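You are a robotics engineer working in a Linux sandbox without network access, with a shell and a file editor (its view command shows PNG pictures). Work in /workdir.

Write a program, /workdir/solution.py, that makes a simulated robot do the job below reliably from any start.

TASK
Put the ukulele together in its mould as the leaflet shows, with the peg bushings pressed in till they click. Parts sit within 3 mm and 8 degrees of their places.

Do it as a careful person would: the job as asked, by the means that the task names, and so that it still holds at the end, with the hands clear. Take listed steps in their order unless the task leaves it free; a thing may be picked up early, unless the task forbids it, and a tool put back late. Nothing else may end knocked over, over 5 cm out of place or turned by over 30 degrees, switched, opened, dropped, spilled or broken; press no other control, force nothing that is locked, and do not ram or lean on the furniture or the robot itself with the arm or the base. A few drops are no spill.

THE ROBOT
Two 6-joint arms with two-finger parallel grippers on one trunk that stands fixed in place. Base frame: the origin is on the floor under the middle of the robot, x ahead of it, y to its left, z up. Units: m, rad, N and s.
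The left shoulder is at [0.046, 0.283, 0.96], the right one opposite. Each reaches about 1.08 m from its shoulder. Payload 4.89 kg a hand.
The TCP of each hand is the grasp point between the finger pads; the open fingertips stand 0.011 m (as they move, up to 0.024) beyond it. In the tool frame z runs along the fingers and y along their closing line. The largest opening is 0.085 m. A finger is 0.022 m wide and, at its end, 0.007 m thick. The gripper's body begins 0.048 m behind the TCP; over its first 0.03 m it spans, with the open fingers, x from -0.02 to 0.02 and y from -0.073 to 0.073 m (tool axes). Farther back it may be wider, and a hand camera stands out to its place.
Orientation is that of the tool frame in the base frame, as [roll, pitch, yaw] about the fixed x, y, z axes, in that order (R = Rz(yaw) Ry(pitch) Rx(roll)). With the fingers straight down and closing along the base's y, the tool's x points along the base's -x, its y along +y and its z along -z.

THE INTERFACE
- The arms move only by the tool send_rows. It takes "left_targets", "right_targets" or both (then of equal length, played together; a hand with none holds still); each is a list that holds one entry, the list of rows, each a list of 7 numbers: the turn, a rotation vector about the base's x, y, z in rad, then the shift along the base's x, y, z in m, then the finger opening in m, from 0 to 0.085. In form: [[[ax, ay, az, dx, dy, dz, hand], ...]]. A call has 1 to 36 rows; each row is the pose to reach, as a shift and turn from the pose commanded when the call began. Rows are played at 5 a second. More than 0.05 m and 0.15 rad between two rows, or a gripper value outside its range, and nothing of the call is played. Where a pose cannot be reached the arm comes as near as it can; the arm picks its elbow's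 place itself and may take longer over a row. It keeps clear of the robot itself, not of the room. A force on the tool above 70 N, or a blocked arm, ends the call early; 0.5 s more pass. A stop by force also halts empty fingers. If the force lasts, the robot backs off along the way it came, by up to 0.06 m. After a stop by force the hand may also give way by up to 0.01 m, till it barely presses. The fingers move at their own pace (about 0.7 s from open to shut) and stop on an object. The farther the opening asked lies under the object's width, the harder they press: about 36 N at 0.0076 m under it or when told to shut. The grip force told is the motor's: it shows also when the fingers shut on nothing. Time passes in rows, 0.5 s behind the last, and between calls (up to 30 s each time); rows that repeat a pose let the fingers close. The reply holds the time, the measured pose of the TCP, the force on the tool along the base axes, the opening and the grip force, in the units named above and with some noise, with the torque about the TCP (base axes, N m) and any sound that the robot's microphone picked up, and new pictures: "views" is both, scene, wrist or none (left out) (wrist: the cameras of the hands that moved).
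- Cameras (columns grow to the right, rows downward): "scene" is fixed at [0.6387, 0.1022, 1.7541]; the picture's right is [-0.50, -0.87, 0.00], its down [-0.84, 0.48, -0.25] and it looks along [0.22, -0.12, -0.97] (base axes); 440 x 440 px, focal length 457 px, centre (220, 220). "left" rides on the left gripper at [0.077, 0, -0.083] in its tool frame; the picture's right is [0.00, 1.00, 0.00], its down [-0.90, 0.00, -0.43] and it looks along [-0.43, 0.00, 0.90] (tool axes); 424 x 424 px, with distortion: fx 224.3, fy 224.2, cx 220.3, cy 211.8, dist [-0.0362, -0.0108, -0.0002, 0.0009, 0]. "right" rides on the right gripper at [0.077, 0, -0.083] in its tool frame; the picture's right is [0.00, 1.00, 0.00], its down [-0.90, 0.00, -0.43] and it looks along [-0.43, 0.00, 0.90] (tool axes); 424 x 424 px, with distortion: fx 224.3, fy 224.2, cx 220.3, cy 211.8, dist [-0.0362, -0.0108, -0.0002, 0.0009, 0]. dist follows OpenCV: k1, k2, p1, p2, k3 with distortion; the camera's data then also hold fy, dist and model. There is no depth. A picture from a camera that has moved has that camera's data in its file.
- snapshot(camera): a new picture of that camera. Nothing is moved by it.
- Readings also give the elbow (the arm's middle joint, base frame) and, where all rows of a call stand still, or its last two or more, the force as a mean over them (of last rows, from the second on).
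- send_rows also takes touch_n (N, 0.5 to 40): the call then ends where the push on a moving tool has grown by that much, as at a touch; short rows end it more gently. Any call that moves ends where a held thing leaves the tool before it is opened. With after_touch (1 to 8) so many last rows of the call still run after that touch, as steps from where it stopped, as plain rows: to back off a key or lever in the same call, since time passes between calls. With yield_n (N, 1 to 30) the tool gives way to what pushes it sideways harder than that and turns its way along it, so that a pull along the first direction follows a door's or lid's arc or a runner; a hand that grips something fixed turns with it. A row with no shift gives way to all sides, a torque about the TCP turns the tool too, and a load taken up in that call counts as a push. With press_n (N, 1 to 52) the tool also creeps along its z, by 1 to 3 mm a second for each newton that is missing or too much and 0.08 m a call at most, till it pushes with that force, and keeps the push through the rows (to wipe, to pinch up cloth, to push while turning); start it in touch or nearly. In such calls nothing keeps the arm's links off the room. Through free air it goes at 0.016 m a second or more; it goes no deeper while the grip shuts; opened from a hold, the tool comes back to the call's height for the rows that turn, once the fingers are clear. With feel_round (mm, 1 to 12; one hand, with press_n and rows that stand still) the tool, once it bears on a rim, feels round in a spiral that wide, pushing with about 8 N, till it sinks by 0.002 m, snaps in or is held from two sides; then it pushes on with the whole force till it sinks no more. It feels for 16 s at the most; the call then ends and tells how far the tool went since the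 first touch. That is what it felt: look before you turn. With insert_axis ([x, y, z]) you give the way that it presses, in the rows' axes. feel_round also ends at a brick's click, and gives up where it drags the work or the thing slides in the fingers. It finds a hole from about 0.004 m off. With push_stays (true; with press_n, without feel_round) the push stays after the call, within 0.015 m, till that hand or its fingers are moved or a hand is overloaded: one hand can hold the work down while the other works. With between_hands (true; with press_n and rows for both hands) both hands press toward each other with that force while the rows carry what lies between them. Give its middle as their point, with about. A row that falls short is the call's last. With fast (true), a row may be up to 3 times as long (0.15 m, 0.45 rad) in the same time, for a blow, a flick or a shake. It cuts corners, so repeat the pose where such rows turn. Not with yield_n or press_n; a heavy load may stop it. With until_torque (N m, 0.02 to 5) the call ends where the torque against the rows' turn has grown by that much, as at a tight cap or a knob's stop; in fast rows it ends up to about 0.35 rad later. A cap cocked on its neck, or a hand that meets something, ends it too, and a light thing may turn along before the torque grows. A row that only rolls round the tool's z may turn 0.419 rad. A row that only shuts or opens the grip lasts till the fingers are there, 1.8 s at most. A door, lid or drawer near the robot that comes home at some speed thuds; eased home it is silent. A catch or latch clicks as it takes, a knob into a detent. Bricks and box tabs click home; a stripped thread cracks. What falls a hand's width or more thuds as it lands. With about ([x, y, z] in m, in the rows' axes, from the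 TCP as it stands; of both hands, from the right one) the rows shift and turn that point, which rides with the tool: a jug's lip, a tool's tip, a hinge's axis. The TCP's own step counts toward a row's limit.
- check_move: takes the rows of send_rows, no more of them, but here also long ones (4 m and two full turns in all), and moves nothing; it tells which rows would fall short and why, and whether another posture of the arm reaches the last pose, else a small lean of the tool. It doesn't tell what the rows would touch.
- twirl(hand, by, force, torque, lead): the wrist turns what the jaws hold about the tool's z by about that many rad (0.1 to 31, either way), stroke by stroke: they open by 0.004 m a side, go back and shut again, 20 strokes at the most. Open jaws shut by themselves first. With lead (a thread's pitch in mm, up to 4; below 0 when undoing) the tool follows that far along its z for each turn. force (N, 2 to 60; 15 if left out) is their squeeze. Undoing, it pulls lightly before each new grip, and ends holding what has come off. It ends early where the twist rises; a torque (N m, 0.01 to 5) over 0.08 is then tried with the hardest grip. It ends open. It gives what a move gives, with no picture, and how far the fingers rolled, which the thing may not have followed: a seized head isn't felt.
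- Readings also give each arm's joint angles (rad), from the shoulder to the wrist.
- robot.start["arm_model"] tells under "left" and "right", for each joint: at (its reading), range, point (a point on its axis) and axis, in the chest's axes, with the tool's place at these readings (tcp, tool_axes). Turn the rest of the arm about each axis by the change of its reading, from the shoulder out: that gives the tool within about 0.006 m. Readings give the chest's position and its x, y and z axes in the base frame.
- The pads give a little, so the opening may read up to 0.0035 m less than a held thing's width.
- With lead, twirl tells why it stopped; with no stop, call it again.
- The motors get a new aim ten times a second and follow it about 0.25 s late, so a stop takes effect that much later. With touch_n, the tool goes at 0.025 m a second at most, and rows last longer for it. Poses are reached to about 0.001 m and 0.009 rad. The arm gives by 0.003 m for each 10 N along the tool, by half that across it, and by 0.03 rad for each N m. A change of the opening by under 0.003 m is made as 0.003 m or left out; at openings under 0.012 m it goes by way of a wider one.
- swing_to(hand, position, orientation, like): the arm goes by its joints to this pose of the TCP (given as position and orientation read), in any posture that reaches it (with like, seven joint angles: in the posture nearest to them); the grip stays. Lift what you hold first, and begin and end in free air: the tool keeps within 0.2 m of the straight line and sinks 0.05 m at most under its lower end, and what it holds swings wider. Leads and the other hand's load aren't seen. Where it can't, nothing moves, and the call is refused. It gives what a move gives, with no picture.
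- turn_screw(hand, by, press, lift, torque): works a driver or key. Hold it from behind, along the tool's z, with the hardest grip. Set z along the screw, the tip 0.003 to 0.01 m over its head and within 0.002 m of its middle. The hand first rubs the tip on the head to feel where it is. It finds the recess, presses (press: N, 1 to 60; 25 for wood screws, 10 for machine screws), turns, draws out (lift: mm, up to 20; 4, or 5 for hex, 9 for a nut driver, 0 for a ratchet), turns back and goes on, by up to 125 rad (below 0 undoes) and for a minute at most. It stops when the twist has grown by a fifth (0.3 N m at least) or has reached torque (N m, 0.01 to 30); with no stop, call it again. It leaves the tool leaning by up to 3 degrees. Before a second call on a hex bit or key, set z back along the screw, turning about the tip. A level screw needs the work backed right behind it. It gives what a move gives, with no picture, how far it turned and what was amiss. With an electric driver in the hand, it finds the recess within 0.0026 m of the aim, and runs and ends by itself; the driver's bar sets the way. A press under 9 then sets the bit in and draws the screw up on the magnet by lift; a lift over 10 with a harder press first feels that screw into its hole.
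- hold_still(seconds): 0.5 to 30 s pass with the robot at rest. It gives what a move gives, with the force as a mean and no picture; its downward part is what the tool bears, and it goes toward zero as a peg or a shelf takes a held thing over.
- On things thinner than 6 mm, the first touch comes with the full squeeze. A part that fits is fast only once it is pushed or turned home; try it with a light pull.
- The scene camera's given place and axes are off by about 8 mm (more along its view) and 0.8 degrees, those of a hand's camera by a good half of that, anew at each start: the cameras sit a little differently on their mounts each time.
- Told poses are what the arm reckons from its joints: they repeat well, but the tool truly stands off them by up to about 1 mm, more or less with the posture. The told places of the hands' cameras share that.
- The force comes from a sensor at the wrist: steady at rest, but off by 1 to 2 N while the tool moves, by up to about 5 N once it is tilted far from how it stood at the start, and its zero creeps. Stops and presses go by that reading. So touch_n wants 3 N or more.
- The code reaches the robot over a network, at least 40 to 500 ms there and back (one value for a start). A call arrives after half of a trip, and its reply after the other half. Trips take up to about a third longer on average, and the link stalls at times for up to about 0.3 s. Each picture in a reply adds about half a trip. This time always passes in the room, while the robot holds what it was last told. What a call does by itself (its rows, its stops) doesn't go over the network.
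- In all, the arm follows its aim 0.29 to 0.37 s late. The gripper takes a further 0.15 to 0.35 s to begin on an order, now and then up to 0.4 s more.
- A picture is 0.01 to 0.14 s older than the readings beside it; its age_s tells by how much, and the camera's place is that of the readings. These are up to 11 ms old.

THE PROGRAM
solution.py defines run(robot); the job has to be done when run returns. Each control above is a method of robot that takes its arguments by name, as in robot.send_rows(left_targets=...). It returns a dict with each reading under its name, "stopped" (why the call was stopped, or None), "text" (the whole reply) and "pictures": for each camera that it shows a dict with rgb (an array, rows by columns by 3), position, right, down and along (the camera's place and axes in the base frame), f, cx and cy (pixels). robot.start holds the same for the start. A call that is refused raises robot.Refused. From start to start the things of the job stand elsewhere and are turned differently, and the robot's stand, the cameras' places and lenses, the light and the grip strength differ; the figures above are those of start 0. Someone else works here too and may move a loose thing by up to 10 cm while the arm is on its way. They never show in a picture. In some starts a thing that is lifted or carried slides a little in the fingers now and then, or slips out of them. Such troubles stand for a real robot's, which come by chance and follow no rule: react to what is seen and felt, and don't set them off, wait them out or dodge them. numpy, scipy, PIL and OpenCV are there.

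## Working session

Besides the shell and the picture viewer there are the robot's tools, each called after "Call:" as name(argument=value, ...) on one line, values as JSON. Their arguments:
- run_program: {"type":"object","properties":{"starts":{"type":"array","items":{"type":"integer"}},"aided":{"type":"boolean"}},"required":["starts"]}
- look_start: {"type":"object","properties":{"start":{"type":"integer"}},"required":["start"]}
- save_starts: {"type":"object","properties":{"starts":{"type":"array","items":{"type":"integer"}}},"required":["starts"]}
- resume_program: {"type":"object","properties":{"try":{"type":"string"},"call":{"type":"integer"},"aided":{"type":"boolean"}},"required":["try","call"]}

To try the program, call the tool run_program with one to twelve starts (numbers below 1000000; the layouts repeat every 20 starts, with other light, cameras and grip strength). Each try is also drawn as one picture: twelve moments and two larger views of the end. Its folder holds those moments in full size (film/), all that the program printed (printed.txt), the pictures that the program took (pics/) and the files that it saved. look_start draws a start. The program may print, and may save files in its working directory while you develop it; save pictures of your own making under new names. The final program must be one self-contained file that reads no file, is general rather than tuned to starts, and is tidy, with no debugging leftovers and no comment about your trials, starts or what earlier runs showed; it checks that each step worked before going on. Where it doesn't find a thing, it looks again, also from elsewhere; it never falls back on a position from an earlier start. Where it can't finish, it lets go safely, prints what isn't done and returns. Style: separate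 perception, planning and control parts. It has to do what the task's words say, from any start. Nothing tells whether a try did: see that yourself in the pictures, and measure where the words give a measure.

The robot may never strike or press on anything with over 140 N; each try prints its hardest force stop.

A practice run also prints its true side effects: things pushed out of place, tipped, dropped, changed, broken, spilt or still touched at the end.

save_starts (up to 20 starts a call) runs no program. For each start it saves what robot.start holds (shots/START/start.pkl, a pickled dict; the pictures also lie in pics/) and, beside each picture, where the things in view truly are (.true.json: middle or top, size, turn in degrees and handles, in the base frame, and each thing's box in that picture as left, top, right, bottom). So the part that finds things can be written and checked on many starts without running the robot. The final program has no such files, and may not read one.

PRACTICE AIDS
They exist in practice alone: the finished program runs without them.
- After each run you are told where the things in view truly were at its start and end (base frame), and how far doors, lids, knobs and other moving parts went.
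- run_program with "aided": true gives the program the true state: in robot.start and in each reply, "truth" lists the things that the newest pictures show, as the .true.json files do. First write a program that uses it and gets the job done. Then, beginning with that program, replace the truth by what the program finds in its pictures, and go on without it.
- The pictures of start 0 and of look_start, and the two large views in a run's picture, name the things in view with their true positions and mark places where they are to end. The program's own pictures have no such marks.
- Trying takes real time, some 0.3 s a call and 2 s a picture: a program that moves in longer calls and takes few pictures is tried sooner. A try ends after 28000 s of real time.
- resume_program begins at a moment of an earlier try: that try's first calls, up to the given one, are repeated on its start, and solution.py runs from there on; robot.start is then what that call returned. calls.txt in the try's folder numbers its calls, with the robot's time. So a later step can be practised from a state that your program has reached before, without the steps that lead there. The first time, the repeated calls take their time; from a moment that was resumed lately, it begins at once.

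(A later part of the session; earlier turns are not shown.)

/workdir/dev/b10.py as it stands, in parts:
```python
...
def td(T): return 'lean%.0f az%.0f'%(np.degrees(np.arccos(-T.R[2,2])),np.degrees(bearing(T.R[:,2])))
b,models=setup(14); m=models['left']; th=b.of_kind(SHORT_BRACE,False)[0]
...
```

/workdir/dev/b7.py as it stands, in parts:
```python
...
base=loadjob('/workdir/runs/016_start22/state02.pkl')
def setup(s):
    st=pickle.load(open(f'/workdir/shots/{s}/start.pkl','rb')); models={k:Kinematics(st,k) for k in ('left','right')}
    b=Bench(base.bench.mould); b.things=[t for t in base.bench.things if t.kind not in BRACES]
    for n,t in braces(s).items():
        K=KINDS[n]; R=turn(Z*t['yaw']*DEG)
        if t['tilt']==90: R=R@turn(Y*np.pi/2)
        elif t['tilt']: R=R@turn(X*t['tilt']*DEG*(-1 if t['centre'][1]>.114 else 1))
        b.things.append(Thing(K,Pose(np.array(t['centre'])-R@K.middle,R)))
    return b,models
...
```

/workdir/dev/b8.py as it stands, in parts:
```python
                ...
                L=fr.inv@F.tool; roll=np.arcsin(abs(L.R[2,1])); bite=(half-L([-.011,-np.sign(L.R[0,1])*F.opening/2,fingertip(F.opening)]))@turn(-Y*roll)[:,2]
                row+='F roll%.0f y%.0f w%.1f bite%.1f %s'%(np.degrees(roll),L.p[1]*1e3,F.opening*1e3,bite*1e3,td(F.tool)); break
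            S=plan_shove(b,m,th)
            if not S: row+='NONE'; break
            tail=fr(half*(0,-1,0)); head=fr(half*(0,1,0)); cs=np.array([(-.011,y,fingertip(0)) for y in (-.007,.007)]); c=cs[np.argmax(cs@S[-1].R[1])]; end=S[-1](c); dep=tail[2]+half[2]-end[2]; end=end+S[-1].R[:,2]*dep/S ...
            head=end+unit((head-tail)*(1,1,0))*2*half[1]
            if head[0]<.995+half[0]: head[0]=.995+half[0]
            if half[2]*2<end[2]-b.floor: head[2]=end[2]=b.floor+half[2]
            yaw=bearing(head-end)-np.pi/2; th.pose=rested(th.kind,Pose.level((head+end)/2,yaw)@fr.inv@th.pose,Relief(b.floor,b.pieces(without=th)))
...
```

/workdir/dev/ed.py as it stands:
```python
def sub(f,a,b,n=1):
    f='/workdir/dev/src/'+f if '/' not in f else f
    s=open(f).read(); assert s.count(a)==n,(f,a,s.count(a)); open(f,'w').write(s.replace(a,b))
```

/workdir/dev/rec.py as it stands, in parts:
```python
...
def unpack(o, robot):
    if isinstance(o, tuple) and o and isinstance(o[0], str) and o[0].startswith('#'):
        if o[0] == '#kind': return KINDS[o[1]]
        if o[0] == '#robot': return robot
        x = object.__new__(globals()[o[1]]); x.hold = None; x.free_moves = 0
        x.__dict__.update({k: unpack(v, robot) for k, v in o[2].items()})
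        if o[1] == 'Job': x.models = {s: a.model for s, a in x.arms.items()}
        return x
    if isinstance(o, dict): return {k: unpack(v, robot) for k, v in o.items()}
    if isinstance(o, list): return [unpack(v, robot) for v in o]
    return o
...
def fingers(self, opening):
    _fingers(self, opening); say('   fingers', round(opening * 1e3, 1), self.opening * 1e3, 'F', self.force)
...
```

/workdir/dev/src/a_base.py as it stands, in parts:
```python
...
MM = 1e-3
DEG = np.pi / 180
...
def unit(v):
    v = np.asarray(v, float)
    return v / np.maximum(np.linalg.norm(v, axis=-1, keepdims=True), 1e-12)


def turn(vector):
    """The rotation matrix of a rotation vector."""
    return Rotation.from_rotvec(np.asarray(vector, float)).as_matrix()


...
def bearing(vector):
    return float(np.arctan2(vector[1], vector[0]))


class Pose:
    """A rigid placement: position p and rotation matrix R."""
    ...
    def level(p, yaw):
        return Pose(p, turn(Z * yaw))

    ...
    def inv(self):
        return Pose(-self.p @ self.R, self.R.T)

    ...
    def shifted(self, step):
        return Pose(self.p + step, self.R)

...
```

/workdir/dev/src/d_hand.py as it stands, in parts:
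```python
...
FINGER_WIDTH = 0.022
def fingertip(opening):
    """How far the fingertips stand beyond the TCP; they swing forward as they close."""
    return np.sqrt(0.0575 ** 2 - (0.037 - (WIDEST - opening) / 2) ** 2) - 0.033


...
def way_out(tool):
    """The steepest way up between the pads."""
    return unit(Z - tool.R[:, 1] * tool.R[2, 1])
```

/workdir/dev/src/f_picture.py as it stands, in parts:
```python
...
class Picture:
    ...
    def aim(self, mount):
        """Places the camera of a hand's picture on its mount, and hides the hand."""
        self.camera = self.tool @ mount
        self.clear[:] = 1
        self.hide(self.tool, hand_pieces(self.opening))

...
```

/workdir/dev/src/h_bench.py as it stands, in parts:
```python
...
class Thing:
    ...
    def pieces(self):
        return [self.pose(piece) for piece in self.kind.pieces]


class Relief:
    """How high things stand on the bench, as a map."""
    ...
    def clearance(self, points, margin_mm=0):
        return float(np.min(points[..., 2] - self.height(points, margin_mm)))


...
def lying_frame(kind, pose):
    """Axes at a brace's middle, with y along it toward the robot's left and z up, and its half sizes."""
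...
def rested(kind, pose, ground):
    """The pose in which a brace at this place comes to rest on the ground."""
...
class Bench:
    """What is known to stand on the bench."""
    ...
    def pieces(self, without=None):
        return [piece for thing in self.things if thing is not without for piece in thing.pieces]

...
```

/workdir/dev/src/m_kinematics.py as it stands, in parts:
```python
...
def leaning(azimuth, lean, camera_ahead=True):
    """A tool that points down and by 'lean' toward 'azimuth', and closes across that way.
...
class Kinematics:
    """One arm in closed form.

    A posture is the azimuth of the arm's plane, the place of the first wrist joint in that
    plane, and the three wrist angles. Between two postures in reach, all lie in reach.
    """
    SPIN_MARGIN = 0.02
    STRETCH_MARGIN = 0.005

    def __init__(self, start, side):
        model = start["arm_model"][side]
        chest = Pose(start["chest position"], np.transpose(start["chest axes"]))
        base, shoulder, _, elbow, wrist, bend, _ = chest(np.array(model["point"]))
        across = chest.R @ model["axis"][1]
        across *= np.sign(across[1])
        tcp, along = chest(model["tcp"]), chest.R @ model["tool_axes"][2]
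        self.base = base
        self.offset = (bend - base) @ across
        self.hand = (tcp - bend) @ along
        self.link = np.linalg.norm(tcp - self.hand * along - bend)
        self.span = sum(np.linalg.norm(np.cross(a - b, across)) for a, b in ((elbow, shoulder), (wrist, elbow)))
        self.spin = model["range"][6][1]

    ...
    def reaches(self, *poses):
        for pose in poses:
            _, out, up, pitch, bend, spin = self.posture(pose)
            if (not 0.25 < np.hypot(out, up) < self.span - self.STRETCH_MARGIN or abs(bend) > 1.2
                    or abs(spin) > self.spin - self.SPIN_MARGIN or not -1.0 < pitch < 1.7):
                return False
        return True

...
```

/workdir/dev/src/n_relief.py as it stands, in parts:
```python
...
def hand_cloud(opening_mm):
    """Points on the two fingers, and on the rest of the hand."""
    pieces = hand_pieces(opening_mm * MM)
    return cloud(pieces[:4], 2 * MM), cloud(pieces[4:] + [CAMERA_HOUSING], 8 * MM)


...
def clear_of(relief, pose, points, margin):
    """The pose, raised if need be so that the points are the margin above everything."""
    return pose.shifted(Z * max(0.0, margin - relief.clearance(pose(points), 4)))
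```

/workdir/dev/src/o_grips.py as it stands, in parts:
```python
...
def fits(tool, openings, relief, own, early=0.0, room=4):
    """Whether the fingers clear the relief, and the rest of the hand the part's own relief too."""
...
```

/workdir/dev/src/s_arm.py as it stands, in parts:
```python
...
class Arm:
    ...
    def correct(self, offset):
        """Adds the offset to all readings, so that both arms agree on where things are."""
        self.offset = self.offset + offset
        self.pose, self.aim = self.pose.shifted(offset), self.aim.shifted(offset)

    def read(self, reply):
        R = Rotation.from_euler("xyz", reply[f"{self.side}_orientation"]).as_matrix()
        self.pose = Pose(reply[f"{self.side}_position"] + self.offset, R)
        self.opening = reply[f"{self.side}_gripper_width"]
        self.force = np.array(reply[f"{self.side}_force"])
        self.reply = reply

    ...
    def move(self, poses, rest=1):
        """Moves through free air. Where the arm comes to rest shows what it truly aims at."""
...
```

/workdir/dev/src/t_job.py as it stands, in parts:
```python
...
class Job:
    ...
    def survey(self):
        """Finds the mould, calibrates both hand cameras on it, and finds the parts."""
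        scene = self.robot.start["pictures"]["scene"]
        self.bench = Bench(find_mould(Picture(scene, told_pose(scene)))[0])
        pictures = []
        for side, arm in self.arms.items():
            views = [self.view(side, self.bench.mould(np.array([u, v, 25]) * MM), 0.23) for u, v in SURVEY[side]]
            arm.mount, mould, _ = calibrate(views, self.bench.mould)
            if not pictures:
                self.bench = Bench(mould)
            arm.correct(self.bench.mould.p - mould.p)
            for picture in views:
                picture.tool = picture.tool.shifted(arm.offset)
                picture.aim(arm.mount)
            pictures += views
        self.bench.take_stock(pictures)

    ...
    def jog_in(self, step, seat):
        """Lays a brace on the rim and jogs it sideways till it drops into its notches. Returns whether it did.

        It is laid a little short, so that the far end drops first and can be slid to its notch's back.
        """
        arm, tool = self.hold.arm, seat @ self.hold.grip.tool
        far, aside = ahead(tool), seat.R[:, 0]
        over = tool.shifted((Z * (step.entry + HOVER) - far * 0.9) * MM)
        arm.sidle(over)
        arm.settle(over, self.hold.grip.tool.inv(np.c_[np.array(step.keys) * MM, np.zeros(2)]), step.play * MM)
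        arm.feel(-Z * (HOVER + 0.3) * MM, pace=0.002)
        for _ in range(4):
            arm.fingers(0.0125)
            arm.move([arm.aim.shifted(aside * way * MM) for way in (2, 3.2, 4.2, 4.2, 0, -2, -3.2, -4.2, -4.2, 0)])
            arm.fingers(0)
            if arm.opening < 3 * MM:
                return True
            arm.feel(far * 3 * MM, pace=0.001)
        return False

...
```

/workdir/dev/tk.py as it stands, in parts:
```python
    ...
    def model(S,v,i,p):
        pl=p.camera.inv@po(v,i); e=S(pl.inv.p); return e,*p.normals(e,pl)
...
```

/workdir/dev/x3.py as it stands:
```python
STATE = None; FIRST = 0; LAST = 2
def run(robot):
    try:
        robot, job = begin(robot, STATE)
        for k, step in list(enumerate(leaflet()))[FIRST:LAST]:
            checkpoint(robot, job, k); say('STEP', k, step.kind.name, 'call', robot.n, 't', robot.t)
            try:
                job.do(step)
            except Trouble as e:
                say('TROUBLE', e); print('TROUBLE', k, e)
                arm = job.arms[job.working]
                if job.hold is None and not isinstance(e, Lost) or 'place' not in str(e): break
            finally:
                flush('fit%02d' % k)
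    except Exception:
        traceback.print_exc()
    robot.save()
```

View /workdir/v/a.png

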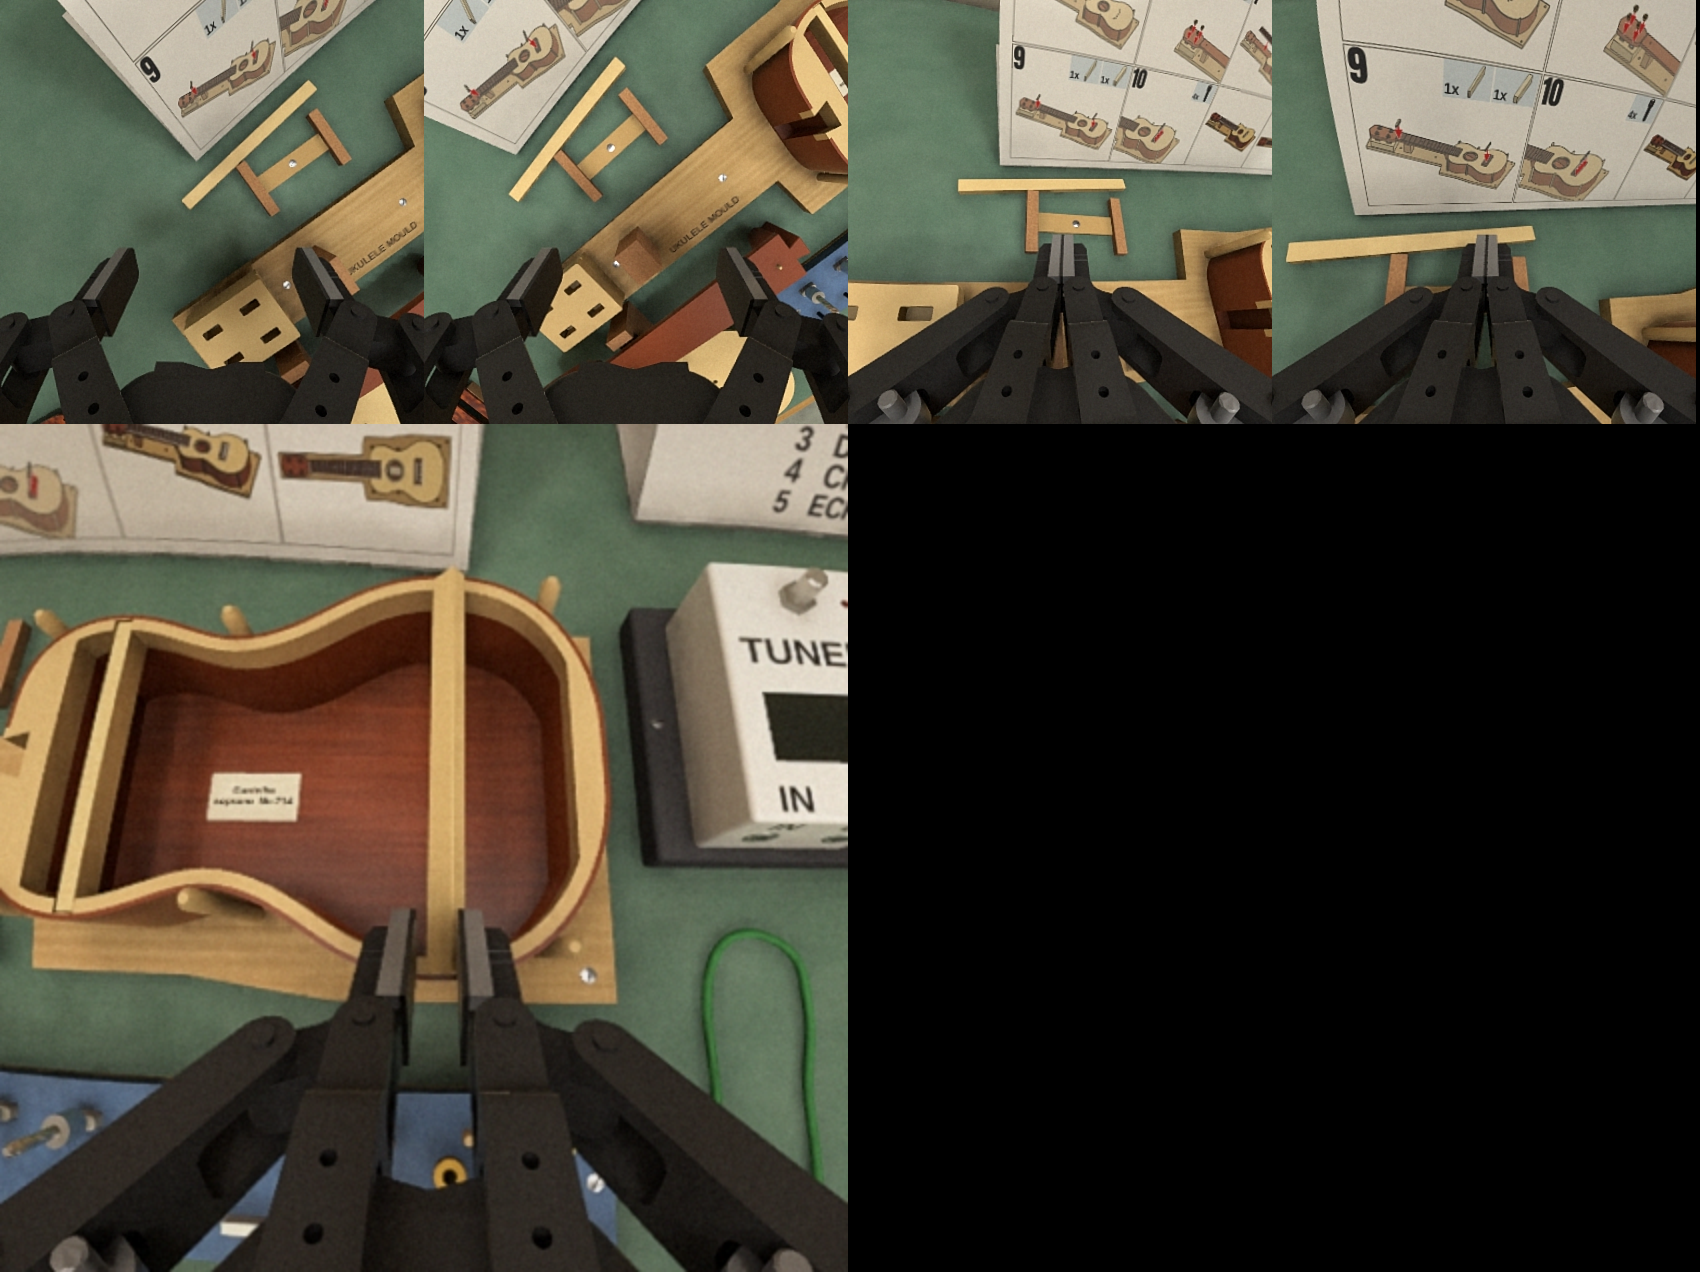

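```bash
cd /workdir/dev; cat > src/p_braces.py <<'E'


# The braces lie too far off for a square grip, so they are first brought to the free bench beyond
# the mould's head. This is the place there for a brace's near end, in the mould's frame.
LANDING = Pose.level(np.array([-388, 5, 0]) * MM, np.pi / 2 + 24 * DEG)
SHOVE_GOAL = -330 * MM


@dataclass
class Ferry:
    """A slanted grip on a brace: where the tool takes it and where it sets it down."""
    tool: Pose
    opening: float
    landing: Pose


def plan_ferry(bench, model, brace):
    """The least slanted grip that has a good bite on the brace, or None."""
    relief = Relief(bench.floor, bench.pieces(without=brace))
    frame, half = lying_frame(brace.kind, brace.pose)
    landed = bench.mould @ LANDING @ Pose(half * (0, -1, 1))
    best, lowest = None, np.inf
    for along, lean in product(np.arange(half[1] - 0.009, 0, -0.008), np.arange(0, 41, 8) * DEG):
        for roll in np.arange(0, 36) * DEG:
            local, opening, bite = slanted(half, along, lean, roll, -3 * MM)
            if model.reaches(tool := frame @ local, tool.shifted(way_out(tool) * 0.02)):
                break
        else:
            continue
        rise = max(0.0, 1.0 * MM - relief.clearance(tool(hand_cloud(round(opening / MM))[0]), 1))
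        local, opening, bite = slanted(half, along, lean, roll, rise - 3 * MM)
        spare = bite / MM - 2 - roll / (8 * DEG)
        cost = roll / (10 * DEG) - min(spare, 3)
        tool, landing = frame @ local, landed @ Pose(R=turn(Y * roll)) @ local
        landing = clear_of(relief, landing, hand_cloud(round(opening / MM))[0], 0.5 * MM)
        if (spare > 0 and cost < lowest and model.reaches(tool, landing.shifted(Z * 0.02))
                and all(fits(pose, (opening,), relief, relief) for pose in (tool, landing))):
            best, lowest = Ferry(tool, opening, landing), cost
    return best


def slanted(half, along, lean, roll, rise):
    """A rolled tool in a brace's lying frame, its opening, and how far the upper pad overlaps the brace.

    The lower pad's tip stands by 'rise' above the brace's underside.
    """
    gap, rolled = 1.8 * MM, turn(-Y * roll)
    R = rolled @ leaning(-np.pi / 2, lean)
    corner = np.array([-half[0] - gap - min(rise, 0) * np.tan(roll), along, rise - half[2]])
    across, _, bite = (half - corner) @ rolled
    opening = max(across + gap, 0.0125)
    return Pose(corner - R @ [-FINGER_WIDTH / 2, -np.sign(R[0, 1]) * opening / 2, fingertip(opening)], R), opening, bite


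def strokes(bench, brace):
    """Ways to move a brace with a fingertip, best first, as (starts, way, length, depths).

    A brace beyond the rack's middle is pulled round by its end. Any other is pushed lengthwise from
    behind or, where there is no room for that, dragged by its top.
    """
    frame, half = lying_frame(brace.kind, brace.pose)
    across, along = unit(frame.R.T[:2] * (1, 1, 0))
    if bench.mould.inv(frame.p)[1] > 0.09:
        return [([frame(half - Y * 0.008)], -across, 0.032, (4 * MM, 2.5 * MM))]
    tail = frame(half * (0, -1, 1))
    length = np.clip(bench.mould.inv(tail)[0] - 2 * half[1] - SHOVE_GOAL, 0.03, 0.12)
    tops = tail + np.outer(np.arange(0.008, 2 * half[1], 0.012), frame.R[:, 1])
    return [([tail], along, length, (4 * MM, 2.5 * MM)), (tops, along, length, (1.5 * MM,))]


def plan_shove(bench, model, brace):
    """The poses of the longest stroke by which the shut fingers move a brace nearer, or None."""
    relief, own = Relief(bench.floor, bench.pieces(without=brace)), Relief(bench.floor, brace.pieces)
    for starts, way, length, depths in strokes(bench, brace):
        best = []
        for start, depth, spin, azimuth in product(starts, depths, (0, -20, -40, -60), (-15, -30, -45, -60)):
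            points = start + np.outer(np.arange(0, length, 0.004), way)
            poses = list(takewhile(lambda pose: fits(pose, (0,), relief, relief, room=2),
                                   shoving(model, points, azimuth * DEG, spin * DEG, depth)))
            if len(poses) > len(best) + 2:
                backs = [poses[0].shifted(-way * back) for back in np.arange(0, 12, 0.5) * MM]
                behind = [pose for pose in backs if len(starts) > 1 or own.clearance(pose(hand_cloud(0)[0]), 2) > 0]
                if behind and fits(behind[0], (0,), relief, relief, room=2):
                    best = behind[:1] + poses[1:]
        if len(best) > 5:
            return best
    return None


def shoving(model, points, azimuth, spin, depth):
    """Tool poses, as steep as the reach allows, whose foremost corner hangs a depth under each point."""
    corners = np.array([(-FINGER_WIDTH / 2, y, fingertip(0)) for y in (-0.007, 0.007)])
    leans = np.arange(10, 50) * DEG
    for point in points:
        for lean in leans:
            R = leaning(azimuth, lean) @ turn(Z * spin)
            pose = Pose(point - R @ corners[np.argmax(corners @ R[1])] - R[:, 2] * depth / R[2, 2], R)
            if model.reaches(pose, pose.shifted(X * 5 * MM)):
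                break
        else:
            return
        leans = lean + np.arange(-2, 3) * DEG
        yield pose
E
python - <<'E'
from ed import sub
sub('src/m_kinematics.py',"or not -1.0 < pitch < 1.7):","or not -1.0 < pitch < 1.7\n                    or self.base[2] + up < self.floor + self.WRIST_ROOM):")
sub('src/m_kinematics.py',"    STRETCH_MARGIN = 0.005\n","    STRETCH_MARGIN = 0.005\n    WRIST_ROOM = 0.122\n")
sub('src/m_kinematics.py',"        self.base = base\n","        self.base, self.floor = base, 0.0\n")
sub('src/t_job.py',"""            arm.correct(self.bench.mould.p - mould.p)
""","""            arm.correct(self.bench.mould.p - mould.p)
            arm.model.floor = self.bench.floor
""")
sub('src/t_job.py',"""            arm.fingers(0.0125)
            arm.move([arm.aim.shifted(aside * way * MM) for way in (2, 3.2, 4.2, 4.2, 0, -2, -3.2, -4.2, -4.2, 0)])""",
"""            arm.fingers(0.009)
            arm.move([arm.aim.shifted(aside * way * MM) for way in (1.3, 2.5, 2.5, 0, -1.3, -2.5, -2.5, 0)])""")
sub('rec.py',"        if o[1] == 'Job': x.models = {s: a.model for s, a in x.arms.items()}","        if o[1] == 'Job':\n            x.models = {s: a.model for s, a in x.arms.items()}\n            for m in x.models.values(): m.floor = x.bench.floor")
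sub('b7.py',"    b=Bench(base.bench.mould);","    for m in models.values(): m.floor=.74\n    b=Bench(base.bench.mould);")
s=open('b8.py').read()
s=s.replace("            if not S: row+='NONE'; break\n","""            if not S: row+='NONE'; break
            if fr.p[0]>1.05:
                head=fr(half*(0,1,0))-X*.028; piv=np.array([1.0745+half[0],.159,head[2]]); d=unit(head-piv); yaw=bearing(d)-np.pi/2
                th.pose=rested(th.kind,Pose.level(head-d*half[1],yaw)@fr.inv@th.pose,Relief(b.floor,[])); row+='P(%s n%d y%.0f) '%(td(S[0]),len(S),np.degrees(yaw)); continue
""").replace("'F roll%.0f y%.0f w%.1f bite%.1f %s'%(np.degrees(roll),L.p[1]*1e3,F.opening*1e3,bite*1e3,td(F.tool))","'F roll%.0f bite%.1f %s'%(np.degrees(roll),bite*1e3,td(F.tool))")
open('b8.py','w').write(s)
E
./build.sh x3.py; python b8.py; python b10.py | head -12
```

```text
2163 ../solution.py
0 || S(lean33 az-30 d4.0 ->1024,172 y1 1s) F roll10 y48 w12.5 bite7.9 lean19 az-58 || F roll25 y70 w14.7 bite10.2 lean34 az-41
1 || S(lean24 az-30 d4.0 ->1027,199 y-9 1s) F roll17 y41 w12.7 bite5.7 lean17 az-9 || S(lean35 az-15 d4.0 ->1036,158 y0 1s) F roll13 y66 w12.5 bite7.4 lean23 az-56
2 || S(lean25 az-15 d4.0 ->1011,199 y-3 1s) F roll10 y41 w12.5 bite7.9 lean10 az-3 || F roll31 y22 w15.4 bite9.0 lean38 az-33
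3 || S(lean27 az-15 d4.0 ->1011,196 y1 1s) F roll7 y56 w12.5 bite8.3 lean33 az-78 || F roll21 y70 w14.2 bite11.0 lean31 az-47
4 || S(lean28 az-15 d4.0 ->1012,170 y-3 1s) S(lean19 az-15 d4.0 ->1014,202 y-3 0s) F roll10 y45 w12.5 bite7.9 lean13 az-42 || F roll26 y66 w14.8 bite10.0 lean30 az-33
5 || S(lean27 az-30 d4.0 ->1015,180 y-3 1s) F roll11 y52 w12.5 bite7.5 lean26 az-70 || F roll24 y70 w14.6 bite10.4 lean33 az-49
6 || S(lean21 az-15 d4.0 ->1012,202 y-7 0s) F roll12 y41 w12.5 bite7.2 lean12 az-7 || F roll25 y66 w14.7 bite10.2 lean29 az-33
7 || S(lean26 az-15 d4.0 ->1008,201 y4 1s) F roll3 y56 w12.5 bite9.9 lean32 az-81 || S(lean42 az-15 d14.5 ->1055,198 y-9 1s) S(lean30 az-15 d4.0 ->1054,350 y-9 1s) S(lean31 az-15 d4.0 ->1053,502 y-9 1s) S(lean43 az-15 d4.0 ->1053,654 y-9 1s) NONE
8 || S(lean21 az-15 d4.0 ->1025,197 y-16 1s) F roll20 y29 w12.9 bite4.8 lean21 az-38 || F roll20 y74 w14.1 bite11.2 lean37 az-52
9 || S(lean34 az-30 d4.0 ->1029,170 y0 1s) F roll12 y48 w12.5 bite7.2 lean20 az-54 || F roll28 y66 w15.1 bite9.6 lean32 az-30
10 || S(lean27 az-15 d4.0 ->1001,195 y1 1s) F roll4 y56 w12.5 bite7.1 lean32 az-82 || F roll25 y54 w14.7 bite7.1 lean34 az-44
11 || S(lean27 az-30 d4.0 ->1029,200 y-6 1s) F roll16 y48 w12.7 bite6.1 lean22 az-52 || S(lean39 az-15 d4.0 ->1057,205 y-1 1s) F roll19 y63 w12.9 bite5.1 lean21 az-24
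12 || S(lean27 az-30 d4.0 ->1028,197 y-6 1s) F roll16 y48 w12.7 bite6.1 lean22 az-52 || F roll13 y77 w12.5 bite6.9 lean42 az-59
13 || S(lean25 az-30 d4.0 ->1026,198 y-8 1s) F roll16 y45 w12.7 bite6.1 lean18 az-35 || F roll27 y63 w15.0 bite9.8 lean28 az-23
14 || S(lean37 az-60 d2.5 ->1008,130 y2 0s) S(lean29 az-60 d2.5 ->1007,178 y2 0s) S(lean16 az-15 d1.5 ->1006,214 y2 1s) F roll4 y52 w15.7 bite4.6 lean24 az-79 || F roll29 y66 w15.2 bite9.4 lean33 az-35
15 || S(lean28 az-15 d4.0 ->1006,171 y0 1s) S(lean17 az-15 d4.0 ->1006,203 y0 0s) F roll6 y48 w12.5 bite9.0 lean17 az-70 || F roll25 y74 w14.7 bite7.2 lean40 az-54
16 || F roll21 y5 w14.2 bite11.0 lean22 az-18 || S(lean39 az-15 d4.0 ->1051,177 y-9 1s) S(lean30 az-15 d4.0 ->1050,329 y-9 1s) S(lean29 az-15 d4.0 ->1049,481 y-9 0s) S(lean38 az-15 d4.0 ->1049,633 y-9 1s) NONE
17 || S(lean39 az-60 d2.5 ->1001,53 y0 0s) S(lean27 az-15 d4.0 ->1001,169 y0 1s) S(lean17 az-15 d4.0 ->1001,201 y0 0s) F roll5 y48 w12.5 bite9.3 lean17 az-73 || S(lean36 az-15 d4.0 ->1043,167 y-5 1s) F roll19 y63 w12.9 bite5.1 lean21 az-28
18 || S(lean32 az-30 d4.0 ->1030,172 y-3 1s) F roll15 y52 w12.6 bite6.3 lean28 az-63 || F roll25 y70 w14.7 bite10.2 lean34 az-42
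19 || S(lean24 az-30 d4.0 ->1025,201 y-7 1s) F roll15 y45 w12.6 bite6.3 lean17 az-36 || S(lean43 az-15 d-9.1 ->1068,174 y-9 1s) S(lean35 az-15 d4.0 ->1067,326 y-9 1s) S(lean35 az-15 d4.0 ->1066,478 y-9 1s) S(lean47 az-15 d4.0 ->1065,630 y-9 1s) NONE
0 1.0005 0.0848 None ('S', 'lean28 az-30', array([  2., -52.,  32.]), 120) 2.3s
0 0.9995 0.082 None ('S', 'lean29 az-15', array([ -1., -56.,  32.]), 104) 1.9s
0 1.0 0.1 None ('S', 'lean28 az-15', array([  1., -67.,  29.]), 96) 0.6s
1 1.005 0.194 None ('S', 'lean29 az-60', array([  5., -63.,  28.]), 48) 0.3s
1 1.004 0.212 None ('S', 'lean27 az-60', array([  5., -64.,  28.]), 32) 0.2s
1 1.003 0.225 None ('S', 'lean18 az-15', array([  7., -68.,  28.]), 28) 0.2s
1 1.003 0.24 None ('S', 'lean16 az-15', array([  4., -61.,  28.]), 32) 0.9s
1 1.003 0.255 F lean40 az-82 None 0.2s
1 1.002 0.27 F lean9 az-57 None 0.1s
0 0.999 0.22 None ('S', 'lean17 az-30', array([  6., -66.,  29.]), 48) 0.2s
0 0.999 0.24 None ('S', 'lean16 az-15', array([  6., -68.,  29.]), 32) 0.2s
0 0.999 0.255 F lean32 az-82 None 0.1sTraceback (most recent call last):
  File "<stdin>", line 13, in <module>
  File "/workdir/dev/ed.py", line 3, in sub
    s=open(f).read(); assert s.count(a)==n,(f,a,s.count(a)); open(f,'w').write(s.replace(a,b))
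      ~~~~^^^
FileNotFoundError: [Errno 2] No such file or directory: '/workdir/dev/src/rec.py'
```

```bash
cd /workdir; ls dev src; wc src/*.py
```

```text
dev:
b1.py
b10.py
b11.py
b2.py
b3.py
b4.py
b5.py
b6.py
b7.py
b8.py
b9.py
ba.py
build.sh
cal0.pkl
cal1.pkl
cal2.pkl
chain.txt
e1.py
e2.py
e3.py
e4.py
e5.py
ed.py
f1.py
f2.py
f3.py
g1.pkl
g1.py
g1b.py
g2.pkl
g2.py
kin.py
n1.py
n2.py
n3.py
old
ov.py
pg.py
q1.py
q2.py
q3.py
rec.py
sh.py
show.py
src
t1.py
t2.py
t3.py
t4.py
t5.py
tk.py
tr.py
tr.sh
x1.py
x2.py
x3.py
x4.py
x5.py
xlib.py
z1.py
z2.py
z3.py
z4.py
z5.py
z6.py
z7.py
z8.pyls: cannot access 'src': No such file or directory
wc: 'src/*.py': No such file or directory
```

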